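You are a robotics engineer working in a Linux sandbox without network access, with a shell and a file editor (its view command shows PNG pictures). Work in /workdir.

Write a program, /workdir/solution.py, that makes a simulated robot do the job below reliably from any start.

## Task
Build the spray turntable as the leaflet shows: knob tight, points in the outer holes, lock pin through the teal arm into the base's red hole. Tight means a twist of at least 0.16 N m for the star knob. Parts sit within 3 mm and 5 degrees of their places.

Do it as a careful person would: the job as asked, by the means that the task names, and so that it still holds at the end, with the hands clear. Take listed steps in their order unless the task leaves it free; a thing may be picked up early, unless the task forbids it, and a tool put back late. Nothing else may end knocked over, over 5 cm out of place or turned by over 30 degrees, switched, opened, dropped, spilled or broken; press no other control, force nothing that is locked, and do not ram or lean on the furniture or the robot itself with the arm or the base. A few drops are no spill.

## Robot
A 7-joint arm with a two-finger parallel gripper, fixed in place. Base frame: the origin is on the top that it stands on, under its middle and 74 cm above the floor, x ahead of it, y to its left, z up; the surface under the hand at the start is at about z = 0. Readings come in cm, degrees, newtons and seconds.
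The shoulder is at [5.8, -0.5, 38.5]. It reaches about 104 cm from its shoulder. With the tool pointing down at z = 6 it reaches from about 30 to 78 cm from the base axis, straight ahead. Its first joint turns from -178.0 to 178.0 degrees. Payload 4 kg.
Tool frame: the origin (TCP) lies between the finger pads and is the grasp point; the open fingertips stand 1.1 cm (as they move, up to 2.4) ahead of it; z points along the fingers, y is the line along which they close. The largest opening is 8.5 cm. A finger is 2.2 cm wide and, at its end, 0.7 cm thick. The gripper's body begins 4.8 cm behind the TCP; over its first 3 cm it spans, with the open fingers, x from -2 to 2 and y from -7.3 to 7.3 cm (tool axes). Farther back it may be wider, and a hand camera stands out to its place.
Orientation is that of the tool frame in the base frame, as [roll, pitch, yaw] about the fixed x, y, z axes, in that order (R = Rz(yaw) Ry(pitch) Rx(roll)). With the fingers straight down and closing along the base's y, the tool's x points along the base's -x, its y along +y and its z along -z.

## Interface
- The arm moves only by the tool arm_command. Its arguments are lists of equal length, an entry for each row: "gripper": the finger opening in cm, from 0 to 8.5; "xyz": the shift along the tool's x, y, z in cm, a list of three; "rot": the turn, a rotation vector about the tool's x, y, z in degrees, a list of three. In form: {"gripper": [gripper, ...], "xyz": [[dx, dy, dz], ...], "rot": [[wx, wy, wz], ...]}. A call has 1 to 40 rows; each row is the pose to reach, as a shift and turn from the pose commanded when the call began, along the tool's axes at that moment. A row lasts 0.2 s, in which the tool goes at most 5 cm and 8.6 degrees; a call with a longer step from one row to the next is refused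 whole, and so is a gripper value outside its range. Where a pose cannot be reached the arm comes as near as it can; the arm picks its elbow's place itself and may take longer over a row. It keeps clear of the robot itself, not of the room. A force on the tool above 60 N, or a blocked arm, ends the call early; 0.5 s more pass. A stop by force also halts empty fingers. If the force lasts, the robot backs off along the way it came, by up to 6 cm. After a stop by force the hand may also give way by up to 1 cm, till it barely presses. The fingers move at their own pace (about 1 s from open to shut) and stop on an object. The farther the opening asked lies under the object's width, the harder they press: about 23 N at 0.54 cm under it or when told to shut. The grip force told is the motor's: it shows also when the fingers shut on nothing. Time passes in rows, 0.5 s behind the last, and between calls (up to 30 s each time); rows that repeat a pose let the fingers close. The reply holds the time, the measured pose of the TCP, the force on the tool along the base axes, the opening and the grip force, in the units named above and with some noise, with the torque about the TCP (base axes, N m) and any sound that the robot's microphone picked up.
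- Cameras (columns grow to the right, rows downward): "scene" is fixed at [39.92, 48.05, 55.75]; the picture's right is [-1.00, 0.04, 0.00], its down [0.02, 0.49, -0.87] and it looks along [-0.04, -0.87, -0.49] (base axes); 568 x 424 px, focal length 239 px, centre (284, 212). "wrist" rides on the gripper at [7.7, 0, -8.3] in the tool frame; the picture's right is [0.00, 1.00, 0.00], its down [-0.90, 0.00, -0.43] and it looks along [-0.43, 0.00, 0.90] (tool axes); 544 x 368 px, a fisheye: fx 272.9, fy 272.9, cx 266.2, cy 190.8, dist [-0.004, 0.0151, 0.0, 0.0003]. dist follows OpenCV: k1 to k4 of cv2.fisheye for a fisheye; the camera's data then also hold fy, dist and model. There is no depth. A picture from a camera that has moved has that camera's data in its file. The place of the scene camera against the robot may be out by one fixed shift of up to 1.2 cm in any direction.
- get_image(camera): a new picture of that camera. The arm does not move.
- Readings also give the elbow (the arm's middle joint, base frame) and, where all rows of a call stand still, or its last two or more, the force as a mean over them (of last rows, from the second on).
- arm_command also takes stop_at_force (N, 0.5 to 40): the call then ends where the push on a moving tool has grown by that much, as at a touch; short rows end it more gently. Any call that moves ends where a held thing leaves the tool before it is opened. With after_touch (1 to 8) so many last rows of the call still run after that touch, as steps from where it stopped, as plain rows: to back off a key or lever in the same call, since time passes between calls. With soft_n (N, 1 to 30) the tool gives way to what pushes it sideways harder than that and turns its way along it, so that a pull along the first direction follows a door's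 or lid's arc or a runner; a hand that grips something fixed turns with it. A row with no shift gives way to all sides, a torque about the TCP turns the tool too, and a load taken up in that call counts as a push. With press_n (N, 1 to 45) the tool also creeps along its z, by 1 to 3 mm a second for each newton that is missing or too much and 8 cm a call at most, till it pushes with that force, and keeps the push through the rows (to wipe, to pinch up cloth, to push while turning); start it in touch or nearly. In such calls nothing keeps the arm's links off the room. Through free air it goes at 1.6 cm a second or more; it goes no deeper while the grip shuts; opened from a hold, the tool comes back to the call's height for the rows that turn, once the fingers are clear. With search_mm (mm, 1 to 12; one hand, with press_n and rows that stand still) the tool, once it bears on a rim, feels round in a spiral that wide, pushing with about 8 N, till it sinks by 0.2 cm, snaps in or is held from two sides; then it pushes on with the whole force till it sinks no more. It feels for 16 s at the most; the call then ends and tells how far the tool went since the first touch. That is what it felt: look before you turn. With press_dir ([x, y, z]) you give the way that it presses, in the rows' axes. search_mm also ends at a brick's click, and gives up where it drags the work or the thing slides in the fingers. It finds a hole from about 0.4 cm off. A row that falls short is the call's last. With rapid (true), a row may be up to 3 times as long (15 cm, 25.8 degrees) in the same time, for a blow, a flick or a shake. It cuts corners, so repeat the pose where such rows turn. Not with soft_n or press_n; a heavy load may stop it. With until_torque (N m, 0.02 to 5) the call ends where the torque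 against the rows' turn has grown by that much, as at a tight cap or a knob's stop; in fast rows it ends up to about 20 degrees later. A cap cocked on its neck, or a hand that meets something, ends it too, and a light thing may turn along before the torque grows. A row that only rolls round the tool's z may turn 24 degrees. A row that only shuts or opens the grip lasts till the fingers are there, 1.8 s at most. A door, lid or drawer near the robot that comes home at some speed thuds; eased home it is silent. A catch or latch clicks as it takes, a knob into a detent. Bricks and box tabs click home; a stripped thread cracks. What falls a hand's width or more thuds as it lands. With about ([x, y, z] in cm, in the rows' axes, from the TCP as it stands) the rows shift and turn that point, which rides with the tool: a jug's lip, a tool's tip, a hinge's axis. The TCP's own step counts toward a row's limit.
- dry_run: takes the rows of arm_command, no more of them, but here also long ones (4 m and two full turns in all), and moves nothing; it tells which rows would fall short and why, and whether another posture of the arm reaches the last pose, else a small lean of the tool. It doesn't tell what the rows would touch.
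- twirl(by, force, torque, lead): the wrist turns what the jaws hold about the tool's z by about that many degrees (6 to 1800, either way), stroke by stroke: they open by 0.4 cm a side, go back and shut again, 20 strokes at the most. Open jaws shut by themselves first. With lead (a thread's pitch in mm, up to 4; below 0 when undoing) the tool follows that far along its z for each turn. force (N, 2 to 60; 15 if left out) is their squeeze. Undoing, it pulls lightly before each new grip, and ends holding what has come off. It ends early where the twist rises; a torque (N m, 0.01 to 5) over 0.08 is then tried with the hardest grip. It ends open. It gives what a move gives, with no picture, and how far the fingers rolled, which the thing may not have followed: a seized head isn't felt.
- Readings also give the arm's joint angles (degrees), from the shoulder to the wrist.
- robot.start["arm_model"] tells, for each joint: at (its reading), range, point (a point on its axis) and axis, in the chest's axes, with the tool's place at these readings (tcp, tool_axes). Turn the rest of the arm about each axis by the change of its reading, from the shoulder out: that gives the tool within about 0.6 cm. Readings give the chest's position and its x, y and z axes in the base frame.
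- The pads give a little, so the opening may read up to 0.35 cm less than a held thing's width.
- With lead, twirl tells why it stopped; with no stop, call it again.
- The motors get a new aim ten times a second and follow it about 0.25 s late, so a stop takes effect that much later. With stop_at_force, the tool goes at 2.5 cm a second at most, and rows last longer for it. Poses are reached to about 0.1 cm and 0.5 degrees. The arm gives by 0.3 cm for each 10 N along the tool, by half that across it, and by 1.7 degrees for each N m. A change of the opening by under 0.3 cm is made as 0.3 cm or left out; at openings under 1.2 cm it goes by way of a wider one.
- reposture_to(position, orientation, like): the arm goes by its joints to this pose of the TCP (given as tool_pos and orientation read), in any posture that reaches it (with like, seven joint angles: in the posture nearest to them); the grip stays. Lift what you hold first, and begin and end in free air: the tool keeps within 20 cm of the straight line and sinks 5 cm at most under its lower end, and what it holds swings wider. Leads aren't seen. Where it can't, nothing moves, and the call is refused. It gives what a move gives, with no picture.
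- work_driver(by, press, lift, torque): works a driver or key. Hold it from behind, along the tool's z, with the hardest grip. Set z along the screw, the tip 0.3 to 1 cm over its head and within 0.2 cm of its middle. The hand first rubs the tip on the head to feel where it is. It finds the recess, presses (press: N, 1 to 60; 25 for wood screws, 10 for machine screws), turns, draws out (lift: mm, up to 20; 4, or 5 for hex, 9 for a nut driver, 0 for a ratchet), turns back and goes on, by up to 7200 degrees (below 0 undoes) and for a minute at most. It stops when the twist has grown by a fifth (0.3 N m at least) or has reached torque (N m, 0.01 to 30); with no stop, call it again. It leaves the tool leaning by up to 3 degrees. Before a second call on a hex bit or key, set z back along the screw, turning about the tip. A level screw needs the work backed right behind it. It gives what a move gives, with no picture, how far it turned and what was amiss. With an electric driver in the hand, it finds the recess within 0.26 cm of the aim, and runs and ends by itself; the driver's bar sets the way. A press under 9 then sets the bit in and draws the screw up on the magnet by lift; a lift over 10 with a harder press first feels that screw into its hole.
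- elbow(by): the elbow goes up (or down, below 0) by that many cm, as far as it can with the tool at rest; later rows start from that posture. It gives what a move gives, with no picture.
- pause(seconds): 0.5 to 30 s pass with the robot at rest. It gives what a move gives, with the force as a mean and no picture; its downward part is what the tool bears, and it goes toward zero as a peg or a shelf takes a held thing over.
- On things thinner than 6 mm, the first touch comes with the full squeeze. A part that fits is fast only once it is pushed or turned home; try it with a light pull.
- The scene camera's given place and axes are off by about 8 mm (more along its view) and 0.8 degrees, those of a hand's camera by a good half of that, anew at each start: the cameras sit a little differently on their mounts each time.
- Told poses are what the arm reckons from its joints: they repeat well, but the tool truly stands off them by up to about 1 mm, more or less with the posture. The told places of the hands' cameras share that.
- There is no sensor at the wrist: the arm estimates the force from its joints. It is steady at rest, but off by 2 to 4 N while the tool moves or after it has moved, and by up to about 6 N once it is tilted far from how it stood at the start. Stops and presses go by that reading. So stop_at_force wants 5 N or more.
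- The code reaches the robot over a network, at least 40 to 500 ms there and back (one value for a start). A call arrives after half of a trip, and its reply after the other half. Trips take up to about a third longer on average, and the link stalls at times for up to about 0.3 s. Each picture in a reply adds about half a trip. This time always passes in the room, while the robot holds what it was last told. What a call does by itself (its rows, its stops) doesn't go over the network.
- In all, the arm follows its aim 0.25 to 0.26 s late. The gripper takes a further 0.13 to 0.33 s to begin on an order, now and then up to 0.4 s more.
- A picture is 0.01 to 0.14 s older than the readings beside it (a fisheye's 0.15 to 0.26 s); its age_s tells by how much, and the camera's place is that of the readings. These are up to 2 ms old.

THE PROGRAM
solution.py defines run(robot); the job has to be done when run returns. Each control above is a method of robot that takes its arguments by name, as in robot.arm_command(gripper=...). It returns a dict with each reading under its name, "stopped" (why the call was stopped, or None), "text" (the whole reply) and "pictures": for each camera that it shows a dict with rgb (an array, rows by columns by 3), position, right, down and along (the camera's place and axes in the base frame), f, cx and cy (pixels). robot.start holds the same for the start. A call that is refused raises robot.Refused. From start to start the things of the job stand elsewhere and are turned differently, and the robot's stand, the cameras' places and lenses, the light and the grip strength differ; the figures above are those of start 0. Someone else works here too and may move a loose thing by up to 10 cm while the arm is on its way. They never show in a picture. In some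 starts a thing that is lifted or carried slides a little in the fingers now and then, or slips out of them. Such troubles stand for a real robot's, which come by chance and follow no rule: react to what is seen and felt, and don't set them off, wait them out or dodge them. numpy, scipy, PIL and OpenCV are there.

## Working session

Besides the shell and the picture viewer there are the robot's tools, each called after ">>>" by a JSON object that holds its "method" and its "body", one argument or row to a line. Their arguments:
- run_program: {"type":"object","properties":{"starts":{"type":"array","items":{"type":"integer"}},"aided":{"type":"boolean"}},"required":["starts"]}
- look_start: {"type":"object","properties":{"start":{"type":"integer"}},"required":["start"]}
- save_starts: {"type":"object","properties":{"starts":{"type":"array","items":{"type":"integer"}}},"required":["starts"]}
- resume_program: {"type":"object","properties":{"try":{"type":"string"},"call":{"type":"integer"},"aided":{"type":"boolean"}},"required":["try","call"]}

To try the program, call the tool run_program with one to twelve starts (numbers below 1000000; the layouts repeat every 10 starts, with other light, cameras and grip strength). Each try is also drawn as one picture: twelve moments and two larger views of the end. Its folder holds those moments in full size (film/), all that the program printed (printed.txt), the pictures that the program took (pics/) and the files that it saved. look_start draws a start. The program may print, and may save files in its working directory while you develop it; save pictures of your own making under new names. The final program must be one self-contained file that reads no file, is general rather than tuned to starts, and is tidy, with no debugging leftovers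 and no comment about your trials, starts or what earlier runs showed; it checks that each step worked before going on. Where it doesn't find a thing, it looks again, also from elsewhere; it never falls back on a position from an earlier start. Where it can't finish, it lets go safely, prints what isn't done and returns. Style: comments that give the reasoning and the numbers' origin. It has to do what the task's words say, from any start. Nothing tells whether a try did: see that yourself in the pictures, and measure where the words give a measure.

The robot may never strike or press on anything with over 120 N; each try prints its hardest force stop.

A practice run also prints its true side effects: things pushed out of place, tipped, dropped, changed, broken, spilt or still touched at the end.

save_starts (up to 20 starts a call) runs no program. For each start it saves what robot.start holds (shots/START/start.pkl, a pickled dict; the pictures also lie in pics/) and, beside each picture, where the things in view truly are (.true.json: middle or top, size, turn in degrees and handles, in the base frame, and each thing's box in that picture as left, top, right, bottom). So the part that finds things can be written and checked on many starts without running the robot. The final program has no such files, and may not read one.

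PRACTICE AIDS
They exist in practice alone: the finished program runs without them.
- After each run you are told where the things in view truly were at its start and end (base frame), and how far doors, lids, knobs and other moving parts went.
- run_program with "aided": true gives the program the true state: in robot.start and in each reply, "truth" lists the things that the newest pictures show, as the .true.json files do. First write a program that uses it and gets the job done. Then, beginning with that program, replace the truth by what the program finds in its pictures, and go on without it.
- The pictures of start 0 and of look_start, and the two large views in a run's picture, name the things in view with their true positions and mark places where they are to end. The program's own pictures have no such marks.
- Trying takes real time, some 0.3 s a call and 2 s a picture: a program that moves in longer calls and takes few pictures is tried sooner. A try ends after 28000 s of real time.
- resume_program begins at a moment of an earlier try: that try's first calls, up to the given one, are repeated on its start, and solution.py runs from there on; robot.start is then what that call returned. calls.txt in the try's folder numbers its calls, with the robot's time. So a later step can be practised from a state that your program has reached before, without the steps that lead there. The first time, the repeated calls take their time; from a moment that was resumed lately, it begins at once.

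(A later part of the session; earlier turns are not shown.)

```bash
cd /workdir; tail -n +351 src/e_job.py; cat mk.sh; cat dev/drop.py; cat dev/hook.py
```

```text
            # Grips that hold the thing alike land alike: a few of each kind are enough.
            kind = kind_of(hold)
            tried[kind] += 1
            if kind in barred or tried[kind] > 3:
                continue
            if not self.bench.landings(thing, hold, seats):
                barred.add(kind)
                continue
            approach = None
            for onward, _, _ in self.deliveries(thing, hand, hold, seats):
                approach = approach or next(filter(self.arm.reaches, itertools.islice(
                    self.routes(self.arm.pose, hand, thing), 3)), None)
                if not approach:
                    break
                if self.arm.reaches(approach + onward):
                    return approach, hold
            if len(tried.keys() - barred) > 60:
                break

    def berths(self, thing, seats):
        """Places on the table from which a part can be taken to one of the seats, if it can't as it lies."""
        here, barred, berths = thing.pose, set(), []
        if (thing.model in BARS or abs(here[4]) > 45) and not self.plan(thing, seats, barred):
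            for pose in itertools.islice(self.bench.berths(thing), 900):
                thing.pose = pose
                if self.plan(thing, seats, barred):
                    berths.append(Seat(Thing(None, pose), pose[2], -0.5, 0.3, turn=0))
                thing.pose = here
                if len(berths) == 6:
                    break
        return berths

    def pick(self, thing, seats):
        model = thing.model
        for _ in range(5):
            way, hold = self.plan(thing, seats, set()) or (None, None)
            if way:
                thing.pose = carried(way[-1], hold)
                self.arm.jaws = model.width + SPARE
                self.arm.move(*way[:-1])
                if self.spot(thing) < 0.6:
                    break
            elif not self.nudge(thing):
                self.mistakes.append((model, thing.pose))
                thing.lose()
                raise Setback(f"there is no way to take the {model.name} to its place from where it lies")
        else:
            raise Setback(f"no grip on the {model.name} stands a closer look")
        # The last looks come when the fingertips are just above the thing.
        rise = 0.8 + model.bite + (model.width / 2 if abs(thing.pose[4]) > 45 else model.skin[:, 2].max())
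        for _ in range(3):
            self.arm.move(moved(hand_for(thing.pose, hold), up=rise))
            if self.spot(thing) < 0.3:
                break
        else:
            raise Setback(f"the {model.name} is not found twice in the same place")
        grip = hand_for(thing.pose, hold)
        self.arm.move(moved(grip, up=rise))
        # A ring that lies flat on its ground is so low that the fingertips have to brush that ground.
        sink = 0.22 * (model in RINGS and self.bench.gaps(grip[None], hand_skin(model.width), thing).min() < 0.2)
        if self.lower(moved(grip, up=-sink), 10) > 0.25 + sink:
            raise Setback(f"the fingers met something beside the {model.name}")
        self.arm.set_jaws(0)
        width = self.arm.opening
        if abs(width - model.width) > (0.2 if model in RINGS else 0.5):
            self.arm.set_jaws(min(max(model.width, width) + SPARE, 8.5))
            raise Setback(f"the jaws shut to {width:.1f} cm, which is not the {model.name}'s width")
        self.load, self.source = thing, Seat(Thing(None, thing.pose), thing.pose[2], 4.0, 0.3, turn=0)
        self.grasp = self.hold = hold_of(self.arm.pose, thing.pose) * [1, 0, 1, 0, 1]

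    def nudge(self, thing):
        """Push a part that the fingers can't get round into the open; tell whether there was a way."""
        self.arm.jaws = 0
        for start, end in itertools.islice(self.bench.pushes(thing), 40):
            for way in itertools.islice(self.routes(self.arm.pose, start), 3):
                way_on = (end - start) / np.linalg.norm(end - start)
                out = self.bench.way_up(end - way_on, 0, thing, None) or [end - way_on, start, way[-2]]
                if self.arm.reaches(way + [end] + out):
                    self.arm.move(*way[:-1])
                    # If a close look shows it otherwise, it may not need the push at all.
                    if self.spot(thing) < 0.6:
                        self.arm.move(moved(start, up=3))
                        if self.lower(start, 10) > 0.25:
                            raise Setback(f"the fingers met something beside the {thing.model.name}")
                        self.arm.move(end, touch=10)
                        thing.pose = thing.pose + (self.arm.pose - start) * [1, 1, 0, 0, 0] - 0.7 * way_on
                        self.arm.move(*out)
                    return True
        return False

    def check_grip(self):
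        if self.arm.opening < self.load.model.width - 0.9:
            thing, self.load = self.load, None
            thing.pose = carried(self.arm.pose, self.hold)
            # Lost right over its seat, it may have fallen into place.
            if self.unchecked and apart(thing.pose, self.unchecked[1].pose(0)) > 8:
                self.unchecked = None
            thing.lose()
            raise Setback(f"the {thing.model.name} has left the fingers")

    def deliver(self, seats):
        """Carry the load over one of the seats, put it in and let go."""
        thing = self.load
        # After two misses the pictures are taken to be a little off, and the aim is varied.
        for aside in ((0, 0), (0, 0), (-0.15, 0), (0.15, 0), (0, 0.15), (0, -0.15)):
            way, seat, fall = next((option for option in self.deliveries(thing, self.arm.pose, self.hold, seats)
                                    if self.arm.reaches(option[0])), (None, None, None))
            if way is None:
                raise Setback(f"there is no way to the {thing.model.name}'s place with this grip")
            self.unchecked = (thing, seat) if seat.anchor.model else None
            self.arm.move(*way[:-1])
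            hand = self.line_up(seat, carried(way[-1], self.hold)[3], fall)
            if hand is not None:
                hand, above = moved(hand, *aside), self.arm.pose[2]
                self.arm.move(at_height(hand, above - 1.5 * bool(seat.along)))
                if (self.lock if seat is self.lock_hole else self.insert)(hand) and self.straighten(seat):
                    self.let_go()
                    # A hand that leans steeply may only get out the way that it came.
                    if not any(self.routes(self.arm.pose, self.home())):
                        self.arm.move(*way[-2:0:-1])
                    return
                self.arm.move(at_height(self.arm.pose, above))
                self.look()
        raise Setback(f"the {thing.model.name} doesn't go in")

    def line_up(self, seat, heading, fall):
        """Bring the load just over its seat. Returns the hand's pose for letting go, or None if
        the load has slid so far that the way has to be planned anew."""
        planned = self.hold
        # From lower down a peg would hide its hole.
        hover = seat.mouth + (2.2 if seat.along else 0.7) - self.load.model.skin[:, 2].min()
        for round_ in range(4):
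            # The load and its seat are measured in one picture, so that the arm's own errors cancel.
            self.track(seat, self.look())
            above, hand = (hand_for(at_height(seat.pose(heading), z), self.hold) for z in (hover, seat.height + fall))
            if (np.abs(self.hold - planned) > [0.5, 1, 0.5, 9, 5]).any() or np.isinf(strain(hand, 1.5)):
                return None
            if round_ and (np.abs(wrap(above - self.arm.pose)) < [0.15, 0.15, 0.9, 3, 3]).all():
                break
            self.arm.move(above)
        return hand

    def insert(self, hand):
        """Lower the load into its seat; tell whether it went all the way."""
        if self.lower(hand) < 0.25:
            return True
        # The notches catch at two heights. An arm is gripped off its middle, so a firm push would tip it.
        for _ in range(3):
            self.arm.feel_in(3 if self.load.model in BARS else 8)
            if self.lower(at_height(self.arm.pose, hand[2])) < 0.25:
                return True
        return False

    def straighten(self, seat):
        """An arm that catches pivots in the pads and lets the hand go on down, which only a picture
        shows. If it is a little askew, level it and push it home; tell whether it then lies right."""
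        if self.load.model not in BARS or not seat.anchor.model:
            return True
        self.look()
        x, y, z, heading, lean = self.load.pose
        if 1.5 < abs(lean) < 6:
            self.lower(hand_for(np.array([x, y, seat.height, heading, 0]), self.hold), 10)
            self.look()
        return abs(self.load.pose[4]) < 3 and self.load.pose[2] < seat.height + 0.3

    def lock(self, hand):
        """Put the pin through the teal arm, swing the cross with it and feel for the red hole."""
        through = hand[2] + DISC_TOP + 0.5 - (carried(hand, self.hold)[2] - PIN_DROP)
        if not self.insert(at_height(hand, through)):
            return False
        start, axis = at_height(self.arm.pose, through), self.base.pose
        pin, swung = carried(start, self.hold)[:3] - axis[:3], 0
        off = wrap(axis[3] - self.teal.pose[3])

        def swing(angle):
            return start + [*(Rotation.from_euler("z", angle, degrees=True).apply(pin) - pin), 0, 0]

        # The pin's tip finds the hole from 0.15 cm off, which is 1.6 degrees of the cross.
        for angle in off + 2.5 * np.array([0, 1, -1, 2, -2, 3, -3, 4, -4, 5, -5]):
            self.arm.move(*map(swing, np.linspace(swung, angle, int(abs(angle - swung) / 8) + 2)), touch=12)
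            for bar in (self.teal, self.wood):
                bar.pose = moved(bar.pose, turn=angle - swung)
            swung = angle
            if self.lower(at_height(self.arm.pose, hand[2])) < 0.4:
                return True
            self.arm.move(at_height(self.arm.pose, through))
        return False

    def let_go(self):
        thing, self.load = self.load, None
        thing.pose = carried(self.arm.pose, self.hold)
        self.arm.set_jaws(thing.model.width + SPARE - 0.3)
        self.arm.move(moved(self.arm.pose, up=max(4, CARRY + 2.5 - self.arm.pose[2])))

    def put_back(self):
        """Return the load to where it came from, or else set it down on a free spot of the table."""
        try:
            self.deliver([self.source])
        except Setback:
            if self.load:
                self.set_down()
        self.unchecked = None

    def set_down(self):
        self.rise()
        skin = self.skin()
        spots = [self.base.pose[:3] + distance * level(side) for distance in (16, 24, 32) for side in range(0, 360, 30)]
        hands = np.array([[*spot, bearing(spot) + turn, 0] for spot in spots for turn in (0, 45, -45, 90, -90)])
        hands[:, 2] -= skin[:, 2].min()
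        free = (self.bench.gaps(hands, skin, self.load)[:, 1:].min(1) > 1.5) & np.isfinite(strain(hands))
        if not self.travel(moved(hand, up=CARRY) for hand in hands[free]):
            raise Setback(f"there is no room to set the {self.load.model.name} down")
        self.lower(at_height(self.arm.pose, hands[0, 2]))
        self.let_go()

    # The steps -------------------------------------------------------------------------------

    def accept(self):
        """The part that left the hand at a seat, if it is seen to sit there."""
        (thing, seat), known = self.unchecked, self.unchecked[0].pose
        thing.seat, thing.pose = seat, seat.pose((thing.last_seen if known is None else known)[3])
        good = False
        try:
            good = self.confirm(thing)
            self.unchecked = None
        finally:
            if not good:
                thing.seat = None
                thing.lose()
        if not good:
            raise Setback(f"the {thing.model.name} is not seen in its place")
        return thing

    def install(self, model, seats):
        seats = [seat for seat in seats if all(thing.seat is not seat for thing in self.fitted())]
        if not self.load and not self.unchecked:
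            # A point that lies needs the most room to be put in, so it gets the first choice.
            thing = min((thing for thing in self.all(model) if not thing.seat), key=lambda thing: (
                np.inf if thing.pose is None else apart(thing.pose, self.base.pose) - abs(thing.pose[4])))
            if thing.pose is None:
                self.seek(thing)
            for _ in range(2):
                berths = self.berths(thing, seats)
                if not berths:
                    break
                self.pick(thing, berths)
                self.deliver(berths)
            self.pick(thing, seats)
        if self.load:
            self.deliver(seats)
        return self.accept()

    def tighten(self):
        """Take the knob anew, squarely, and turn it until the twist rises."""
        knob = self.knob
        self.arm.jaws = KNOB.width + SPARE
        # This grip is deep enough for the knob's whole way down the thread.
        height = KNOB_TIGHT - KNOB.bite + tip_reach(KNOB.width)
        grip = np.array([*self.base.pose[:2], height, bearing(self.base.pose), 0])
        if not self.travel([moved(grip, up=4)]):
            raise Setback("there is no way to the knob")
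        self.track_turntable([self.look()])
        grip[:2] = self.base.pose[:2]
        self.arm.move(moved(grip, up=4))
        if self.lower(grip, 10) > 0.25:
            raise Setback("the fingers met something beside the knob")
        for _ in range(8 * 360 // STROKE):
            self.arm.move(moved(grip, turn=STROKE / 2))
            if self.arm.twist(STROKE, TWIST, PITCH):
                break
        else:
            raise Setback("the knob turns without getting tight")
        self.arm.move(moved(self.arm.pose, up=4.5))
        knob.seat = Seat(self.base, KNOB_TIGHT, STUD_TOP)
        if not self.confirm(knob):
            raise Setback("the knob is not down on the washer")
        return knob

    def recover(self, attempt):
        if self.load:
            try:
                self.check_grip()
            except Setback as trouble:
                print(f"  {trouble}")
        self.rise()
        if self.load and attempt % 2:
            self.put_back()
        self.survey(attempt)

    def persist(self, name):
        for attempt in range(ATTEMPTS):
            try:
                if attempt:
                    self.recover(attempt - 1)
                self.done[name] = self.steps[name]()
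                return
            except Setback as trouble:
                print(f"{name}: {trouble}")
        raise Setback(f"{name} failed {ATTEMPTS} times")

    def build(self):
        self.begin()
        self.make_room()
        for _ in range(2):
            for name in self.steps:
                if name not in self.done:
                    self.persist(name)
            # The pin and the points only stand in their holes: a last look shows that they still do.
            views = self.survey()
            for name, thing in list(self.done.items()):
                if thing.model in (PIN, POINT) and not (self.sits(thing, views) or self.confirm(thing)):
                    thing.seat = None
                    thing.lose()
                    del self.done[name]
            if len(self.done) == len(self.steps):
                return

    def withdraw(self):
        """End with an empty hand, clear of the work."""
        if self.load:
            self.rise()
            self.put_back()
        if self.leaflet.pose is not None and self.arm.pose[2] < 30:
            self.rise()
            self.travel([self.home()])


def run(robot):
    job = Job(robot)
    for part in (job.build, job.withdraw):
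        try:
            part()
        except Setback as trouble:
            print(f"Stopped: {trouble}.")
    left = [name for name in job.steps if name not in job.done]
    print("Not done: " + ", ".join(left) + "." if left else "The turntable is built.")
#!/bin/bash
cd /workdir
{ cat src/a_shapes.py; echo; echo; cat src/b_vision.py; echo; echo; cat src/c_ways.py src/d_arm.py src/e_job.py; } | cat -s | python -c "
import sys,re
s=sys.stdin.read()
s=re.sub(r'\n\n(?=(def |class |@functools|# -{20}))', '\n\n\n', s)
s=re.sub(r'(# [^\n]*)\n\n\n(def |class )', r'\1\n\n\2', s)
sys.stdout.write(s)" > /dev/null
{ cat src/a_shapes.py; echo; echo; cat src/b_vision.py; echo; echo; cat src/c_ways.py src/d_arm.py src/e_job.py; } > clean.py
if [ "$1" = final ]; then cp clean.py solution.py; else cat clean.py dev/hook.py > solution.py; fi
python -c "import ast;ast.parse(open('solution.py').read())" && wc -l solution.py

# ---- development: let parts fall on the way, to practise the recovery ----
_DROP=(NYLON,POINT,PIN,RACE,CAGE)
_deliver=Job.deliver; _fell=set(); _move=Arm.move
def _deliver2(self,seats):
    t=self.load
    if t.model in _DROP and seats[0].anchor.model and id(t) not in _fell and sum(x.model is t.model and id(x) in _fell for x in self.bench.things)<(2 if t.model is POINT else 1):
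        _fell.add(id(t)); g=np.random.default_rng(int(abs(self.mount[0])*1e6)+len(_fell))
        def move(arm,*way,**kw):
            Arm.move=_move
            hands=sweep([arm.pose,*way]); k=int(min(g.integers(2,12),len(hands)-2))
            arm.move(*hands[:k+1]); arm.jaws=t.model.width+1; arm.move(*hands[k+1:k+3]); arm.set_jaws(0)
            _log('DROPPED',t.model.name,arm.pose); raise Setback('let fall for practice')
        Arm.move=move
    try: return _deliver(self,seats)
    finally: Arm.move=_move
Job.deliver=_deliver2


# ---- development hook (not part of the final program) ----
import pickle, time, traceback
np.set_printoptions(precision=2, suppress=True, linewidth=200)
_NAMES={'turntable base':(BASE,-4.1),'lower cross arm':(TEAL,0),'upper cross arm':(WOOD,0),'bearing race':(RACE,0),'roller cage':(CAGE,0),'nylon washer':(NYLON,0),'star knob':(KNOB,.8),'lock pin':(PIN,2.7),'painting point':(POINT,-.7),'point block':(BLOCK,-1.2),'bearing board':(BOARD,-.8)}
class _D: truth=[]; n=0; calls=0; job=None; t0=time.time(); f=None; t=0
def _log(*a):
    if _D.f is None: _D.f=open('log.txt','w',buffering=1)
    print('%4.0f c%d'%(_D.t,_D.calls),*a,file=_D.f)
def _err(model,pose):
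    if pose is None: return 'none'
    c=[t for t in _D.truth if _NAMES.get(t['name'],[0])[0] is model]
    if not c: return str(pose)
    t=min(c,key=lambda t:np.linalg.norm(np.array(t['centre'])-pose[:3]))
    e=pose[:3]-_NAMES[t['name']][1]*axes(pose)[:,2]-t['centre']
    return f"{pose} err{e}"+(f" a{(pose[3]-t['yaw']+model.period/2)%model.period-model.period/2:.1f}" if model.period>60 else '')+f" tilt{t.get('tilt')}"
class _Robot:
    def __init__(s,r): s.r=r; s.start=r.start; s.Refused=r.Refused
    def __getattr__(s,name):
        def f(**kw):
            _D.calls+=1
            try: r=getattr(s.r,name)(**kw)
            except s.r.Refused as e: _log('REFUSED',name,e); raise
            _D.t=r.get('time_s',_D.t)
            if name=='get_image':
                _D.n+=1; _D.truth=r.get('truth',[]); j=_D.job
                r['dev']=dict(mount=j.mount,opening=j.arm.opening,load=j.load and j.load.model.name,hold=j.hold,things=[(t.model.name,t.pose,bool(t.seat)) for t in j.bench.things])
                pickle.dump(r,open('%03d.pkl'%_D.n,'wb')); _log('  pic',_D.n)
            elif name=='dry_run':
                if 'short' in r['text']: _log('  dry',r['text'][:150])
            else:
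                extra=[l[:170] for l in r['text'].split('\n') if not l.startswith(('hardest','stops so','time_s','tool_pos','orient','contact_f','moment','opening','finger_f','joint','elbow','chest','mean force'))]
                if extra or name!='arm_command' or 'stop_at_force' in kw or 'press_n' in kw:
                    _log('  ',name[:5],{k:v for k,v in kw.items() if k in('stop_at_force','press_n','by')},r['tool_pos'],'F',r['contact_force'],'o',r['opening'],np.round(r['joint angles']).astype(int),extra or '')
                _D.side=max(getattr(_D,'side',0),abs((r['elbow']-SHOULDER)@level(posture(pose_of(r['tool_pos'],Rotation.from_euler('xyz',r['orientation'],degrees=True).as_matrix()@AS_TOOL))[0]+90)))
            return r
        return f
def _wrap(cls,name,after):
    old=getattr(cls,name)
    def f(self,*a,**k):
        t=time.process_time()
        try: r=old(self,*a,**k)
        except Setback as e: _log('SETBACK in',name,e); raise
        if r is None and name=='plan' or r==[] and name=='berths' if not isinstance(r,(np.ndarray,np.generic)) else False: return r
        _log(name,after(self,r,*a),'(%.0fs)'%(time.process_time()-t) if time.process_time()-t>2 else ''); return r
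    setattr(cls,name,f)
_wrap(Job,'take_stock',lambda s,r,*a:'mount %s\n'%s.mount+'\n'.join('        %s %s'%(t.model.name,_err(t.model,t.pose)) for t in s.bench.things[1:] if not t.seat))
_wrap(Job,'spot',lambda s,r,t:f'{t.model.name} {r:.2f} '+_err(t.model,t.pose))
_wrap(Job,'measure_hold',lambda s,r,v:f's{r:.2f} {s.hold} '+_err(s.load.model,s.load.pose))
_wrap(Job,'track',lambda s,r,seat,v:_err(seat.anchor.model,seat.anchor.pose) if seat.anchor.model else '')
_wrap(Job,'plan',lambda s,r,t,*a:f'{t.model.name} hand {r[0][-1]} hold {r[1]} n{len(r[0])}' if r else 'noplan')
_wrap(Job,'berths',lambda s,r,t,*a:f'{[b.anchor.pose for b in r]}')
_wrap(Job,'pick',lambda s,r,*a:f'{s.hold} o{s.arm.opening}')
_wrap(Job,'insert',lambda s,r,hand:f'{r} {s.arm.pose-hand} hand {hand}')
_wrap(Job,'straighten',lambda s,r,seat:f'{r} {s.load.pose}' if s.load.model in BARS else '')
_wrap(Job,'nudge',lambda s,r,t:f'{r} {t.pose}')
_wrap(Job,'seek',lambda s,r,t:_err(t.model,t.pose))
_wrap(Job,'make_room',lambda s,r:f'{s.leaflet.pose}')
_wrap(Job,'confirm',lambda s,r,t:f'{t.model.name} {r} '+_err(t.model,t.pose))
_wrap(Job,'persist',lambda s,r,name:('=================== '+name+' elbow %.0f'%_D.side,setattr(_D,'side',0))[0])
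_wrap(Job,'put_back',lambda s,r:'')
_wrap(Job,'sits',lambda s,r,t,v:f'{t.model.name} {r} share {_D.fit[1]:.2f} {_D.fit[0]-t.seat.pose(t.pose[3])}')
_fit=fit
def fit(*a,**k):
    _D.fit=_fit(*a,**k); return _D.fit
_init=Job.__init__
def _init2(s,robot): _init(s,robot); _D.job=s
Job.__init__=_init2
_run=run
def run(robot):
    _run(_Robot(robot)); print('real %.0f'%(time.time()-_D.t0))
```

```bash
cd /workdir; cp -r src src_029; ./mk.sh final; ls runs | tail -12; cat lg.sh; cat tw.py; cat crop.py; cat mkexp.py
```

```text
1749 solution.py
023_start69
024_start69
025_start69
026_start69
027_start69
028_start61
029_start106
029_start110
029_start113
029_start115
029_start132
029_start134
#!/bin/bash
# lg.sh run 'from-regex' nlines
awk -v pat="$2" '$0~pat{p=1} p' runs/$1/log.txt | grep -v "^        " | grep -v "SETBACK in install" | awk '/  pic /{pic=$4; next} {if(pic){printf "p%s ",pic; pic=""} print}' | sed -e 's/np.float64//g; s/stopped in row/row/; s/the force on the tool changed by as much as was asked.*/TOUCH/; s/\([0-9]\.[0-9][0-9]\)[0-9]*/\1/g; s/  */ /g; s/painting //' | cut -c1-${4:-170} | head -${3:-60}
import pickle,glob,time,sys
for f in ('a_shapes','b_vision','c_ways','d_arm','e_job'): exec(open(f'src/{f}.py').read())
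from mont import mont
np.set_printoptions(precision=2,suppress=True,linewidth=170)
_s=open('tv.py').read(); exec(_s[_s.index('NAMES='):])
class _R:
    start={}; Refused=KeyError
def state(run,n):
    r=ld(f'runs/{run}/{n:03d}.pkl'); d=r['dev']; j=Job(_R()); j.mount=d['mount']; j.arm.reading={'opening':d['opening']}
    k=0
    for t,(name,p,seat) in zip(j.bench.things,d['things']):
        t.pose=p
        if seat: t.seat=Seat(j.base,p[2],8.1) if t.model not in (TEAL,WOOD) else Seat(j.base if t.model is TEAL else j.teal,5.4,8.1,turn=0 if t.model is TEAL else 90)
    j.hold=d['hold']; j.loadname=d['load']
    return j,j.view(r['pictures']['wrist'],d['opening']),truth(r.get('truth',[]))
# crop.py run:n:x,y,z ... -> v/crop.png
exec(open('tw.py').read())
ims=[]
for a in sys.argv[1:]:
    run,n,p=a.split(':'); j,v,tr=state(run,int(n)); p=np.array(list(map(float,p.split(','))))
    u,w=v.project(p).astype(int); im=np.pad(v.picture['rgb'][...,::-1],((200,200),(200,200),(0,0)))
    ims.append(im[w+200-70:w+270,u+200-90:u+290].copy())
mont(ims,3,'v/crop.png',2.5)
# mkexp.py RUN PIC body.py : solution.py that takes over the job's state at that picture, then runs body
import sys,pickle,subprocess,numpy as np
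run,n,body=sys.argv[1],int(sys.argv[2]),sys.argv[3]
subprocess.run('./mk.sh')
d=pickle.load(open(f'runs/{run}/{n:03d}.pkl','rb'))['dev']
L=lambda a: None if a is None else np.asarray(a).tolist()
st=dict(mount=L(d['mount']),load=d['load'],hold=L(d['hold']),things=[(a,L(p),s) for a,p,s in d['things']])
open('solution.py','a').write(f'''
_ST={st!r}
def run(robot):
    j=Job(_Robot(robot)); j.mount=np.array(_ST['mount'])
    for t,(name,p,seat) in zip(j.bench.things,_ST['things']):
        t.pose=None if p is None else np.array(p)
        if seat: t.seat=Seat(j.base,p[2],8.1) if t.model not in BARS else Seat(j.base if t.model is TEAL else j.teal,5.4,8.1,turn=0 if t.model is TEAL else 90)
        if name==_ST['load'] and not seat and not j.load: j.load=t; j.grasp=j.hold=np.array(_ST['hold']); j.arm.jaws=0
    body(j)
'''+open(body).read())
```

>>> {"method": "run_program", "body": {
  "starts": [72]
}}

```text
start 72: the program ran to its end; ended at 772 s after 392 calls; force stops 0; side effects: none; picture: runs/030_start72/film.png
truly, at the start (base frame, cm): turntable base middle [28.6, 41.0, 4.1], turned 13.0 degrees; bearing race middle [47.7, 6.6, 1.8], turned 56.0 degrees; roller cage middle [41.7, 10.6, 1.9], turned 56.0 degrees; bearing race middle [52.2, 13.3, 1.8], turned 56.0 degrees; lower cross arm middle [29.7, 9.6, 0.9], turned 88.0 degrees; upper cross arm middle [24.4, 75.2, 0.9], turned 92.0 degrees; nylon washer middle [46.2, 17.3, 1.8], turned 56.0 degrees; lock pin middle [34.5, 67.4, 4.4], turned 105.0 degrees; painting point middle [43.2, 58.4, 3.7], turned 105.0 degrees; painting point middle [37.4, 56.8, 3.7], turned 105.0 degrees; painting point middle [41.7, 63.7, 3.7], turned 105.0 degrees; painting point middle [35.9, 62.1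, 3.7], turned 105.0 degrees; star knob middle [40.3, 69.0, 3.8], turned 105.0 degrees; leaflet middle [5.0, 44.3, 13.3], turned 94.0 degrees
truly, at the end (base frame, cm): turntable base middle [28.6, 41.0, 4.1], turned 13.0 degrees; lower cross arm middle [28.6, 41.0, 5.4], turned -167.0 degrees; upper cross arm middle [28.6, 41.0, 5.4], turned 103.0 degrees; lock pin middle [34.0, 42.2, 4.5], turned 90.0 degrees; painting point middle [43.2, 44.3, 7.5], turned 90.0 degrees; painting point middle [31.9, 26.4, 7.5], turned 89.0 degrees; painting point middle [14.0, 37.7, 7.5], turned 90.0 degrees; painting point middle [25.3, 55.7, 7.5], turned 120.0 degrees; star knob middle [28.6, 41.0, 8.2], turned 91.0 degrees; leaflet middle [1.8, 44.0, 13.3], turned 94.0 degrees; point block middle [38.7, 62.8, 1.2], turned 105.0 degrees
The turntable is built.
```

```bash
cd /workdir; ./lg.sh 029_start106 'take_stock' 150 190 | grep -v -e " dry " -e " elbow {"
```

```text
 25 c13 take_stock mount [ 0.38 0.49 -0.07 -0.3 -0.17 0.29]
 25 c13 make_room [ 37.44 -26. 0. 399.86 0. ] 
 25 c15 plan bearing race hand [76.36 -8.1 3.26 45. -0. ] hold [ 0. 0. -1.46 0. -0. ] n6 
p4 42 c18 spot bearing race 0.10 [76.27 -8.08 1.8 45. -0. ] err[-0.03 0.02 0. ] tilt0 
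p5 44 c20 spot bearing race 0.07 [76.33 -8.08 1.8 45. 0. ] err[0.03 0.02 0. ] tilt0 
 48 c22 arm_c {'stop_at_force': 10} [76.32, -8.02, 3.24] F [-1.1, -0.3, 1.2] o 5.33 [-10 80 -12 32 12 68 48] 
 50 c23 pick [-0.04 -0. -1.46 0. -0.4 ] o3.96 
 56 c27 DROPPED bearing race [56.45 -7.39 11.74 -1.6 0.5 ]
p8 77 c43 take_stock mount [ 0.38 0.49 -0.07 -0.3 -0.17 0.29]
p9 77 c44 track [50.79 -6.93 0. 28.29 -0. ] err[-0.01 0.07 0. ] a0.3 tilt0 
 77 c44 sits bearing race True share 0.93 [ 0.03 -0.05 0.24 0. 0. ] 
 77 c44 confirm bearing race True [50.79 -6.93 3.4 0. 0. ] err[-9.81 0.67 2.3 ] tilt28 
 77 c44 persist =================== lower bearing race elbow 10 (17s)
 77 c46 plan roller cage hand [ 76.07 -18.88 3.27 30. 5. ] hold [-0.11 0. -1.42 0. -5. ] n6 
p10 99 c49 spot roller cage 0.05 [ 76.03 -18.89 1.85 30. -0. ] err[ 0.03 0.01 -0.05] tilt0 
p11 102 c51 spot roller cage 0.03 [ 76.06 -18.87 1.85 30. -0. ] err[ 0.06 0.03 -0.05] tilt0 
 105 c53 arm_c {'stop_at_force': 10} [76.06, -18.79, 3.22] F [1.1, 0.6, 1.2] o 5.23 [-20 81 -17 32 14 65 43] 
 107 c54 pick [-0.17 -0. -1.35 0. -4.7 ] o3.79 
 111 c57 arm_c {} [68.65, -14.63, 11.94] F [0.1, -0.1, 0.8] o 4.87 [-21 60 -15 64 13 53 23] ['heard: thud']
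 113 c58 DROPPED roller cage [ 68.65 -14.64 11.9 16.6 4.7 ]
p14 134 c74 take_stock mount [ 0.38 0.49 -0.07 -0.3 -0.17 0.29]
 134 c76 plan roller cage hand [ 70.21 -15.71 3.27 75. 0. ] hold [ 0. 0. -1.42 0. -0. ] n6 
p15 151 c80 spot roller cage 3.15 [ 70.34 -15.8 1.77 80.84 25.42] err[ 0.04 -0. -0.03] tilt25 
 151 c82 plan roller cage hand [ 70.34 -15.8 3.19 260.84 -0.02] hold [ 0. 0. -1.42 0. -25.4 ] n6 
p16 160 c86 spot roller cage 0.07 [ 70.29 -15.84 1.77 260.67 -25.42] err[-0.01 -0.04 -0.03] tilt25 
p17 163 c88 spot roller cage 0.13 [ 70.32 -15.8 1.77 258.18 -25.42] err[ 0.02 0. -0.03] tilt25 
 167 c90 arm_c {'stop_at_force': 10} [70.29, -15.78, 3.19] F [0.8, 0.9, 0.1] o 5.16 [ -6 72 20 53 -23 58 -76] 
 168 c91 pick [ 0.01 0. -1.44 0. -25.52] o3.89 
p18 174 c95 measure_hold s0.92 [ 0.08 -0.02 -1.39 0. -25.7 ] [ 50.87 -7. 10.83 -15.12 -0.35] err[-0.03 0. 0.03] tilt2 
 174 c95 track [50.8 -6.96 0. 28.08 -0. ] err[-0. 0.04 0. ] a0.1 tilt0 
p19 176 c97 measure_hold s0.91 [ 0.08 -0.01 -1.38 -0. -25.71] [ 50.7 -6.91 9.07 -14.64 -0.04] err[-0. -0.01 0.07] tilt1 
 176 c97 track [50.8 -6.96 0. 28.09 -0. ] err[-0. 0.04 0. ] a0.1 tilt0 
 180 c99 arm_c {'stop_at_force': 7} [50.14, -6.82, 6.11] F [3.1, -1.1, 1.8] o 3.84 [ 4 51 14 132 12 -28 -24] 
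 180 c99 insert True [ -0.01 -0.04 -0. -359.8 0.09] hand [ 50.15 -6.78 6.11 345. 25.71] 
 180 c99 straighten 
p20 183 c102 track [50.78 -6.97 0. 28.04 -0. ] err[-0.02 0.03 0. ] a0.0 tilt0 
 183 c102 sits roller cage True share 0.98 [ 0.06 0.01 -0.05 -0. 0. ] 
 183 c102 confirm roller cage True [ 50.78 -6.97 3.85 -14.8 0. ] err[-0.02 -0.07 0.35] tilt0 
 183 c102 persist =================== roller cage elbow 8 (11s)
 183 c104 plan bearing race hand [ 81.51 -14.2 3.3 15. 15. ] hold [ -0.34 0. -1.46 0. -15. ] n6 
p21 190 c108 spot bearing race 0.08 [ 81.48 -14.2 1.8 15. -0. ] err[-0.02 0. 0. ] tilt0 
p22 193 c110 spot bearing race 0.03 [ 81.51 -14.22 1.8 15. 0. ] err[ 0.01 -0.02 0. ] tilt0 
 196 c112 arm_c {'stop_at_force': 10} [81.53, -14.24, 3.09] F [1.1, -0.1, 0.4] o 5.33 [-18 81 -20 35 15 53 25] 
 198 c113 pick [ -0.35 0. -1.4 0. -14.7 ] o3.96 
p23 204 c117 measure_hold s0.78 [ -0.44 -0.01 -1.36 -0. -14.51] [ 50.65 -6.94 10.49 -14.95 0.12] err[-0.05 -0.04 0.09] tilt0 
 204 c117 track [50.81 -6.99 0. 28.22 -0. ] err[0.01 0.01 0. ] a0.2 tilt0 
p24 206 c119 measure_hold s0.76 [ -0.43 -0.01 -1.37 -0. -14.35] [ 50.84 -6.97 9. -14.96 0.26] err[-0.06 0.03 0.1 ] tilt0 
 206 c119 track [50.84 -6.98 0. 28.37 -0. ] err[0.04 0.02 0. ] a0.4 tilt0 
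 210 c121 arm_c {'stop_at_force': 7} [50.86, -6.99, 6.64] F [1.2, -0.1, 1.5] o 3.96 [ -6 47 3 120 7 -1 -15] 
 210 c121 insert True [ -0.06 0. 0.01 -360.02 -0.25] hand [ 50.92 -6.99 6.63 345. 14.35] 
 210 c121 straighten 
p25 213 c124 track [50.8 -6.99 0. 28.26 -0. ] err[0. 0.01 0. ] a0.3 tilt0 
 213 c124 sits bearing race True share 0.92 [ 0.06 -0.01 -0.1 -0. -0. ] 
 213 c124 confirm bearing race True [ 50.8 -6.99 4.3 -15.02 0. ] err[ 0. -0.09 0.4 ] tilt0 
 213 c124 persist =================== upper bearing race elbow 7 
 213 c126 plan teal arm hand [ 63.9 -31.99 2.46 325.22 0. ] hold [ 4. 0. -1.56 0. -0. ] n6 
 213 c128 plan teal arm hand [ 63.9 -31.99 2.46 325.22 0. ] hold [ 4. 0. -1.56 0. -0. ] n6 
p26 219 c131 spot teal arm 0.02 [ 67.21 -34.27 0.9 325.23 -0. ] err[0.01 0.03 0. ] a0.2 tilt0 
p27 221 c133 spot teal arm 0.03 [ 67.21 -34.29 0.9 325.24 -0. ] err[0.01 0.01 0. ] a0.2 tilt0 
 225 c135 arm_c {'stop_at_force': 10} [63.94, -32.04, 2.51] F [-0.6, 0.0, 0.8] o 5.33 [-30 73 -2 51 2 56 -7] 
 227 c136 pick [ 3.96 -0. -1.62 -0. 0.1 ] o4.01 
p28 233 c140 measure_hold s0.92 [ 3.96 -0.01 -1.68 -0.29 -0.27] [50.88 -6.99 10.3 27.86 -0.43] err[-0.02 0.01 -0. ] a-0.1 tilt0 
 233 c140 track [50.83 -6.98 0. 28.24 -0. ] err[0.03 0.02 0. ] a0.2 tilt0 
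p29 234 c142 measure_hold s0.93 [ 3.96 -0.01 -1.68 -0.27 -0.26] [50.86 -6.96 9.77 28.37 0.01] err[-0.04 0.04 -0.03] a0.4 tilt0 
 234 c142 track [50.83 -6.98 0. 28.22 -0. ] err[0.03 0.02 0. ] a0.2 tilt0 
 239 c144 arm_c {'stop_at_force': 7} [47.33, -8.85, 7.01] F [-0.9, -1.0, 0.2] o 4.01 [-20 48 -12 112 24 22 19] 
 239 c144 insert True [-0.01 0.01 -0.05 0.1 -0.06] hand [47.34 -8.86 7.06 28.5 0.26] 
p30 239 c145 measure_hold s0.82 [ 3.96 -0.03 -1.67 -0.29 -0.18] [50.83 -6.95 5.37 28.35 -0.03] err[ 0.03 0.05 -0.03] a0.3 tilt1 
 239 c145 straighten True [50.83 -6.95 5.37 28.35 -0.03] 
p31 242 c148 track [50.82 -6.97 0. 28.22 -0. ] err[0.02 0.03 0. ] a0.2 tilt0 
 242 c148 sits teal arm False share 0.99 [ 0.01 0.02 -0.42 0.2 -0. ] 
p32 247 c152 track [50.82 -6.97 0. 28.22 -0. ] err[0.02 0.03 0. ] a0.2 tilt0 
 247 c152 sits teal arm False share 0.99 [-0. 0.02 -0.41 0.22 -0. ] 
p33 255 c157 track [50.79 -6.95 0. 28.22 -0. ] err[-0.01 0.05 0. ] a0.2 tilt0 
 255 c157 sits teal arm False share 1.00 [ 0. -0.01 -0.39 0.19 -0. ] 
p34 260 c161 track [50.79 -7. 0. 28.22 -0. ] err[-0.01 0. 0. ] a0.2 tilt0 
 260 c161 sits teal arm False share 0.93 [ 0. 0.02 -0.48 0.15 -0. ] 
 260 c161 confirm teal arm False [50.84 -7.09 5.4 28.64 -0. ] err[ 0.04 -0.09 0.4 ] a0.6 tilt0 
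p37 281 c177 take_stock mount [ 0.38 0.49 -0.07 -0.3 -0.17 0.29]
 281 c179 plan teal arm hand [47.27 -8.85 6.5 28.41 -0.03] hold [ 4. 0. -1.57 0. -0.2 ] n6 
 281 c181 plan teal arm hand [47.27 -8.85 6.5 28.41 -0.03] hold [ 4. 0. -1.57 0. -0.2 ] n6 
p38 296 c184 spot teal arm 0.04 [50.82 -6.98 4.93 28.43 -0.23] err[ 0.02 0.02 -0.07] a0.4 tilt0 
p39 298 c186 spot teal arm 0.02 [50.8 -6.99 4.93 28.43 -0.23] err[ 0. 0.01 -0.07] a0.4 tilt0 
 302 c188 arm_c {'stop_at_force': 10} [47.28, -8.88, 6.5] F [1.3, -0.1, 1.2] o 5.33 [-20 48 -11 111 23 22 20] 
 304 c189 pick [ 3.99 0. -1.59 0. -0.13] o4.01 
p40 306 c192 measure_hold s0.93 [ 3.99 0.02 -1.6 0.19 -0.23] [50.77 -6.92 10.42 25.04 0. ] err[-0.03 -0.02 -0.08] a0.0 tilt1 
 306 c192 track [50.83 -6.99 -0. 24.34 0. ] err[ 0.03 0.01 -0. ] a-3.7 tilt0 
p41 308 c194 measure_hold s0.94 [ 3.99 0.01 -1.6 0.16 -0.25] [50.86 -7. 9.71 24.12 -0.11] err[-0.04 0. -0.09] a0.1 tilt0 
 308 c194 track [50.81 -6.97 -0. 24.34 0. ] err[ 0.01 0.03 -0. ] a-3.7 tilt0 
 312 c196 arm_c {'stop_at_force': 7} [47.17, -8.59, 6.98] F [-0.9, -1.0, -1.2] o 4.01 [-20 48 -11 112 22 22 16] 
 312 c196 insert True [ 0. 0.03 -0. 0.12 0.05] hand [47.17 -8.62 6.98 24.18 0.25] 
p42 312 c197 measure_hold s0.85 [ 4. 0.01 -1.59 0.17 -0.19] [50.85 -6.91 5.41 24.56 0.06] err[-0.05 -0.01 -0.09] a-0.4 tilt0 
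 312 c197 straighten True [50.85 -6.91 5.41 24.56 0.06] 
p43 316 c200 track [50.81 -6.97 -0. 24.34 0. ] err[ 0.01 0.03 -0. ] a-3.7 tilt0 
 316 c200 sits teal arm False share 1.00 [ 0.06 0.01 -0.41 -0.31 -0. ] 
p44 321 c204 track [50.83 -6.95 -0. 24.34 0. ] err[ 0.03 0.05 -0. ] a-3.7 tilt0 
 321 c204 sits teal arm False share 0.98 [ 0.05 0.01 -0.39 -0.26 -0. ] 
p45 329 c209 track [50.81 -7. -0. 24.34 0. ] err[ 0.01 0. -0. ] a-3.7 tilt0 
 329 c209 sits teal arm False share 1.00 [ 0.05 -0.02 -0.41 -0.36 -0. ] 
p46 335 c213 track [50.81 -6.96 -0. 24.34 0. ] err[ 0.01 0.04 -0. ] a-3.7 tilt0 
 335 c213 sits teal arm False share 0.94 [ 0.05 0. -0.47 -0.35 -0. ] 
 335 c213 confirm teal arm False [50.89 -7.05 5.4 24.21 -0. ] err[-0.01 -0.05 0.4 ] a0.2 tilt0 
p49 356 c229 take_stock mount [ 0.38 0.49 -0.07 -0.3 -0.17 0.29]
 356 c231 plan teal arm hand [47.19 -8.58 6.51 24.04 0.02] hold [ 4. 0. -1.57 0. -0.2 ] n6 
 356 c233 plan teal arm hand [47.19 -8.58 6.51 24.04 0.02] hold [ 4. 0. -1.57 0. -0.2 ] n6 
p50 372 c237 spot teal arm 0.04 [50.86 -6.99 4.94 24.02 -0.18] err[-0.04 0.01 -0.06] a0.0 tilt0 
p51 374 c239 spot teal arm 0.03 [50.87 -6.95 4.94 24.03 -0.18] err[-0.03 0.05 -0.06] a0.0 tilt0 
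 377 c241 arm_c {'stop_at_force': 10} [47.23, -8.57, 6.45] F [-0.1, 0.2, 0.5] o 5.35 [-19 48 -10 112 20 22 18] 
 379 c242 pick [ 3.97 -0. -1.54 -0. -0.28] o4.01 
p52 382 c245 measure_hold s0.93 [ 3.96 -0.01 -1.54 -0.25 -0.39] [50.81 -6.97 10.45 27.1 -0.17] err[ 0.01 0.03 -0.05] a0.1 tilt0 
 382 c245 track [50.85 -6.98 -0. 27.54 0. ] err[ 0.05 0.02 -0. ] a-0.5 tilt0 
p53 384 c247 measure_hold s0.92 [ 3.95 -0.01 -1.55 -0.27 -0.41] [50.93 -6.99 9.66 27.57 0.19] err[ 0.03 0.01 -0.04] a-0.4 tilt1 
 384 c247 track [50.83 -6.97 -0. 27.52 0. ] err[ 0.03 0.03 -0. ] a-0.5 tilt0 
 388 c249 arm_c {'stop_at_force': 7} [47.28, -8.8, 6.91] F [-1.0, 0.7, -0.3] o 4.01 [-19 48 -10 112 21 22 20] 
 388 c249 insert True [-0.04 0.01 -0.01 0.01 -0.41] hand [47.32 -8.81 6.92 27.79 0.41] 
p54 388 c250 measure_hold s0.78 [ 3.94 -0.02 -1.54 -0.27 -0.3 ] [50.81 -6.94 5.42 27.57 -0.33] err[0.01 0.06 0.02] a-0.4 tilt1 
 388 c250 straighten True [50.81 -6.94 5.42 27.57 -0.33] 
p55 391 c253 track [50.84 -6.97 -0. 27.52 0. ] err[ 0.04 0.03 -0. ] a-0.5 tilt0 
 391 c253 sits teal arm False share 0.99 [ 0. -0.02 -0.41 0.12 -0. ] 
p56 396 c257 track [50.81 -6.96 -0. 27.52 0. ] err[ 0.01 0.04 -0. ] a-0.5 tilt0 
 396 c257 sits teal arm False share 0.96 [-0.01 -0.02 -0.41 0.11 -0. ] 
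p57 405 c262 track [50.76 -6.97 -0. 27.52 0. ] err[-0.04 0.03 -0. ] a-0.5 tilt0 
 405 c262 sits teal arm False share 1.00 [-0. -0.05 -0.39 0.06 -0. ] 
p58 410 c266 track [50.79 -7.01 -0. 27.52 0. ] err[-0.01 -0.01 -0. ] a-0.5 tilt0 
 410 c266 sits teal arm False share 0.92 [-0.01 -0.02 -0.46 0.07 -0. ] 
 410 c266 confirm teal arm False [50.82 -7.13 5.4 27.85 0. ] err[ 0.02 -0.13 0.4 ] a-0.1 tilt0 
p61 432 c282 take_stock mount [ 0.38 0.49 -0.07 -0.3 -0.17 0.29]
 432 c284 plan teal arm hand [47.25 -8.77 6.96 27.71 0. ] hold [ 4. 0. -1.56 0. -0. ] n6 
 432 c286 plan teal arm hand [47.25 -8.77 6.96 27.71 0. ] hold [ 4. 0. -1.56 0. -0. ] n6 
p62 449 c290 spot teal arm 0.43 [50.83 -6.99 4.98 27.65 -0.15] err[ 0.03 0.01 -0.02] a-0.4 tilt0 
p63 452 c293 spot teal arm 0.02 [50.84 -7.01 4.98 27.65 -0.15] err[ 0.04 -0.01 -0.02] a-0.4 tilt0 
 456 c295 arm_c {'stop_at_force': 10} [47.32, -8.82, 6.54] F [-0.4, 0.2, 1.6] o 5.33 [-18 48 -8 111 17 22 24] 
 458 c296 pick [ 3.94 -0. -1.6 -0. -0.25] o4.01 
p64 461 c299 measure_hold s0.92 [ 3.91 -0.01 -1.63 -0.2 -0.4 ] [50.8 -7. 10.32 21.66 -0.13] err[-0. -0. -0.08] a-0.3 tilt0 
 461 c299 track [ 50.83 -6.98 -0. 201.75 -0. ] err[ 0.03 0.02 -0. ] a173.7 tilt0 
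p65 462 c301 measure_hold s0.92 [ 3.91 -0.01 -1.63 -0.2 -0.39] [50.81 -6.96 9.7 21.65 -0.12] err[ 0.01 0.04 -0.1 ] a-0.4 tilt0 
 462 c301 track [ 50.83 -6.98 -0. 201.72 -0. ] err[ 0.03 0.02 -0. ] a173.7 tilt0 
 467 c303 arm_c {'stop_at_force': 7} [47.2, -8.46, 7.05] F [-1.0, -0.1, -0.3] o 4.01 [-17 47 -8 112 15 21 21] 
 467 c303 insert True [ 0.02 -0.02 0.05 -359.72 0.11] hand [ 47.18 -8.44 7. 381.92 0.39] 
```

```bash
cd /workdir; grep -A16 " 77 c43 take_stock" runs/029_start106/log.txt | grep -i -e race -e cage | head -4; for s in 115 132; do echo "#### $s"; ./lg.sh 029_start$s 'DROPPED lock pin' 48 150 | grep -v -e " dry " -e " elbow {"; done
```

```text
        bearing race [ 81.55 -14.16   1.8    0.    -0.  ] err[0.05 0.04 0.  ] tilt0
        bearing race [60.76 -7.63  1.7   0.    0.  ] err[ 0.16 -0.03  0.6 ] tilt28
        roller cage [ 76.08 -18.88   1.85   0.    -0.  ] err[ 0.08  0.02 -0.05] tilt0
#### 115
 686 c347 DROPPED lock pin [45.35 12.55 20.62 6.7 -0.2 ]
p63 705 c363 take_stock mount [-0.03 -0.12 -0.07 -0.12 0.18 -0.01]
 705 c365 plan lock pin hand [ 48.58 8.6 3.25 302.06 -10. ] hold [ 0. 0. -2.3 0. -75. ] n6 
 705 c367 plan lock pin hand [ 48.58 8.72 2.71 314.06 -10. ] hold [ 0. 0. -1.75 0. -75. ] n6 
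 705 c371 plan lock pin hand [ 48.37 9.16 2.84 134.06 25. ] hold [ 0. 0. -2.05 0. 60. ] n7 
#### 132
 856 c440 DROPPED lock pin [35.05 50.56 17.72 50.27 5. ]
p79 875 c456 take_stock mount [-0.43 0.43 -0.67 -0.17 -0.35 -0.26]
 875 c458 plan lock pin hand [33.41 50.49 3.25 18.58 10. ] hold [ 0. 0. -2.3 0. 75. ] n6 
 875 c460 plan lock pin hand [ 33.87 50.22 3.25 102.58 10. ] hold [ 0. 0. -2.3 0. 75. ] n6 
 875 c462 plan lock pin hand [33.42 50.57 3.3 6.58 20. ] hold [-0.45 0. -2.3 0. 65. ] n6 
 875 c464 plan lock pin hand [ 31.85 51.34 3.03 162.58 0. ] hold [ 0. 0. -2.05 0. -85. ] n6 
 875 c466 plan lock pin hand [ 33.86 50.45 3.29 294.58 -10. ] hold [ 0.23 0. -2.3 0. -75. ] n6 
 875 c468 plan lock pin hand [ 33.92 50.5 3.29 318.58 -10. ] hold [ 0.23 0. -2.3 0. -75. ] n6 
 875 c468 berths [array([33.79, 50.62, 0.98, 18.58, 85. ]), array([ 33.79, 50.62, 0.98, 102.58, 85. ]), array([33.79, 50.62, 0.98, 6.58, 85. ]), array
 875 c468 nudge False [31.47 47.36 2.48 54.58 85. ] (4s)
 875 c468 SETBACK in pick there is no way to take the lock pin to its place from where it lies
p82 907 c484 take_stock mount [-0.43 0.43 -0.67 -0.17 -0.35 -0.26]
p91 968 c526 SETBACK in seek no loose lock pin is to be seen
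 988 c534 repos {} [28.63, 40.96, 35.04] F [-0.7, -0.8, 0.1] o 0.0 [61 18 0 97 0 56 1] 
p94 1002 c545 take_stock mount [-0.43 0.43 -0.67 -0.17 -0.35 -0.26]
1002 c547 plan lock pin hand [33.3 50.6 3.25 21.63 10. ] hold [ 0. 0. -2.3 0. 75. ] n6 
1002 c549 plan lock pin hand [ 33.78 50.37 3.25 105.63 10. ] hold [ 0. 0. -2.3 0. 75. ] n6 
1002 c551 plan lock pin hand [33.31 50.69 3.3 9.63 20. ] hold [-0.45 0. -2.3 0. 65. ] n6 
1002 c565 plan lock pin hand [ 33.86 50.4 3.25 117.63 10. ] hold [ 0. 0. -2.3 0. 75. ] n6 
1002 c567 plan lock pin hand [33.31 50.77 3.3 -2.37 20. ] hold [-0.45 0. -2.3 0. 65. ] n6 
1002 c569 plan lock pin hand [ 33.99 50.5 3.25 141.63 10. ] hold [ 0. 0. -2.3 0. 75. ] n6 
1002 c569 berths [array([33.68, 50.75, 0.98, 21.63, 85. ]), array([ 33.68, 50.75, 0.98, 105.63, 85. ]), array([33.68, 50.75, 0.98, 9.63, 85. ]), array
1002 c569 nudge False [31.53 47.37 2.48 57.63 85. ] (3s)
1002 c569 SETBACK in pick there is no way to take the lock pin to its place from where it lies
p97 1037 c585 take_stock mount [-0.43 0.43 -0.67 -0.17 -0.35 -0.26]
```

```bash
cd /workdir; ./lg.sh 029_start115 'DROPPED lock pin' 400 130 | grep -v -e " dry " -e " elbow {" -e " plan " | head -30; timeout 200 python crop.py 029_start115:61:47.9,6.5,0.7 029_start115:62:47.9,6.5,0.7 029_start132:77:32.7,49.3,1.8 029_start132:78:32.7,49.3,1.8; ls runs/029_start113 | tail -3; grep -n -e DROPPED -e SETBACK runs/029_start113/log.txt | grep -v "in install" | cut -c1-150| head -30
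```

```text
 686 c347 DROPPED lock pin [45.35 12.55 20.62 6.7 -0.2 ]
p63 705 c363 take_stock mount [-0.03 -0.12 -0.07 -0.12 0.18 -0.01]
 705 c439 berths [array([ 48.36, 8.94, 0.98, 122.06, 85. ]), array([ 48.36, 8.94, 0.98, 134.06, 85. ]), array([ 47.77, 9.78, 0.98,
p64 730 c443 spot lock pin 0.22 [ 46.5 8.22 0.98 108.3 85. ] err[-0.14 -0.03 0.04] tilt85 
 734 c445 arm_c {'stop_at_force': 10} [42.56, 16.21, 2.7] F [1.8, 1.2, -1.1] o 0.0 [ 20 52 -5 116 19 13 -12] 
 737 c446 arm_c {'stop_at_force': 10} [44.93, 12.14, 2.73] F [-0.2, 1.1, -0.6] o 0.0 [ 13 53 -6 114 21 15 -7] 
 739 c447 nudge True [ 48.5 4.76 0.98 108.3 85. ] 
 739 c447 nudge False [ 48.5 4.76 0.98 108.3 85. ] (11s)
 739 c447 SETBACK in pick there is no way to take the lock pin to its place from where it lies
p67 770 c463 take_stock mount [-0.03 -0.12 -0.07 -0.12 0.18 -0.01]
 770 c475 berths [array([ 49.16, 6.01, 0.98, 126.46, 85. ]), array([ 48.69, 6.93, 0.98, 138.46, 85. ]), array([ 49.16, 6.01, 0.98,
 770 c475 nudge False [ 47.21 5.58 0.98 102.46 85. ] (12s)
 770 c475 SETBACK in pick there is no way to take the lock pin to its place from where it lies
p70 813 c490 take_stock mount [-0.03 -0.12 -0.07 -0.12 0.18 -0.01]
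p73 838 c504 seek [47.26 5.55 0.98 97.63 85. ] err[0.01 0.01 0.04] tilt85 
 838 c516 berths [array([ 49.25, 5.81, 0.98, 121.63, 85. ]), array([ 48.85, 6.77, 0.98, 133.63, 85. ]), array([ 49.25, 5.81, 0.98,
 838 c516 nudge False [47.26 5.55 0.98 97.63 85. ] (10s)
 838 c516 SETBACK in pick there is no way to take the lock pin to its place from where it lies
p76 874 c531 take_stock mount [-0.03 -0.12 -0.07 -0.12 0.18 -0.01]
p84 918 c563 seek [ 47.28 5.53 0.98 269.26 85. ] err[ 0.35 -5.36 0.04] tilt85 
 918 c575 berths [array([ 52.52, 8.46, 0.98, 269.26, 85. ]), array([ 50.35, 10.69, 0.98, 269.26, 85. ]), array([ 47.36, 11.53, 0.9
p85 935 c579 spot lock pin 0.29 [ 47.33 5.63 0.98 271.62 85. ] err[ 0.5 -5.26 0.04] tilt85 
 939 c581 arm_c {'stop_at_force': 10} [46.76, 9.79, 2.9] F [0.5, -0.4, -0.1] o 0.0 [ 8 75 -12 62 11 84 -6] 
 942 c582 arm_c {'stop_at_force': 10} [47.97, 5.32, 2.86] F [-0.8, -0.2, -0.7] o 0.0 [ 4 76 -12 62 14 84 -3] 
 944 c583 nudge True [ 48.36 1.79 0.98 271.62 85. ] (8s)
 944 c583 nudge False [ 48.36 1.79 0.98 271.62 85. ] (16s)
 944 c583 SETBACK in pick there is no way to take the lock pin to its place from where it lies
p88 980 c599 take_stock mount [-0.03 -0.12 -0.07 -0.12 0.18 -0.01]
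p96 1026 c632 seek [ 49.12 3.97 0.98 295.77 85. ] err[ 2.39 -4.95 0.04] tilt85 
1026 c644 berths [array([ 50.92, 4.84, 0.98, 295.77, 85. ]), array([ 50.25, 5.62, 0.98, 307.77, 85. ]), array([ 50.92, 4.84, 0.98,
pics
printed.txt
solution.py
30:  57 c26 DROPPED bearing race [ 73.63 -29.02  11.92  45.32   9.9 ]
80: 149 c78 DROPPED roller cage [ 71.64 -35.08  11.94   9.08  24.6 ]
204: 354 c207 DROPPED nylon washer [ 63.87 -27.91  11.76  30.28   4.9 ]
294: 748 c339 DROPPED lock pin [34.1  26.12 20.54 45.1   0.3 ]
316: 800 c369 SETBACK in pick the jaws shut to 0.0 cm, which is not the lock pin's width
333: 839 c391 SETBACK in spot a close look shows no lock pin where it was
334: 839 c391 SETBACK in pick a close look shows no lock pin where it was
350: 878 c412 SETBACK in spot a close look shows no lock pin where it was
351: 878 c412 SETBACK in pick a close look shows no lock pin where it was
374: 928 c442 SETBACK in spot a close look shows no lock pin where it was
375: 928 c442 SETBACK in pick a close look shows no lock pin where it was
391: 967 c463 SETBACK in spot a close look shows no lock pin where it was
392: 967 c463 SETBACK in pick a close look shows no lock pin where it was
419:1028 c500 SETBACK in pick the jaws shut to 0.0 cm, which is not the lock pin's width
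436:1069 c522 SETBACK in spot the lock pin lies 3 cm from where it was
437:1069 c522 SETBACK in pick the lock pin lies 3 cm from where it was
453:1109 c543 SETBACK in spot the lock pin lies 3 cm from where it was
454:1109 c543 SETBACK in pick the lock pin lies 3 cm from where it was
455:1109 c543 SETBACK in persist lock pin failed 9 times
```

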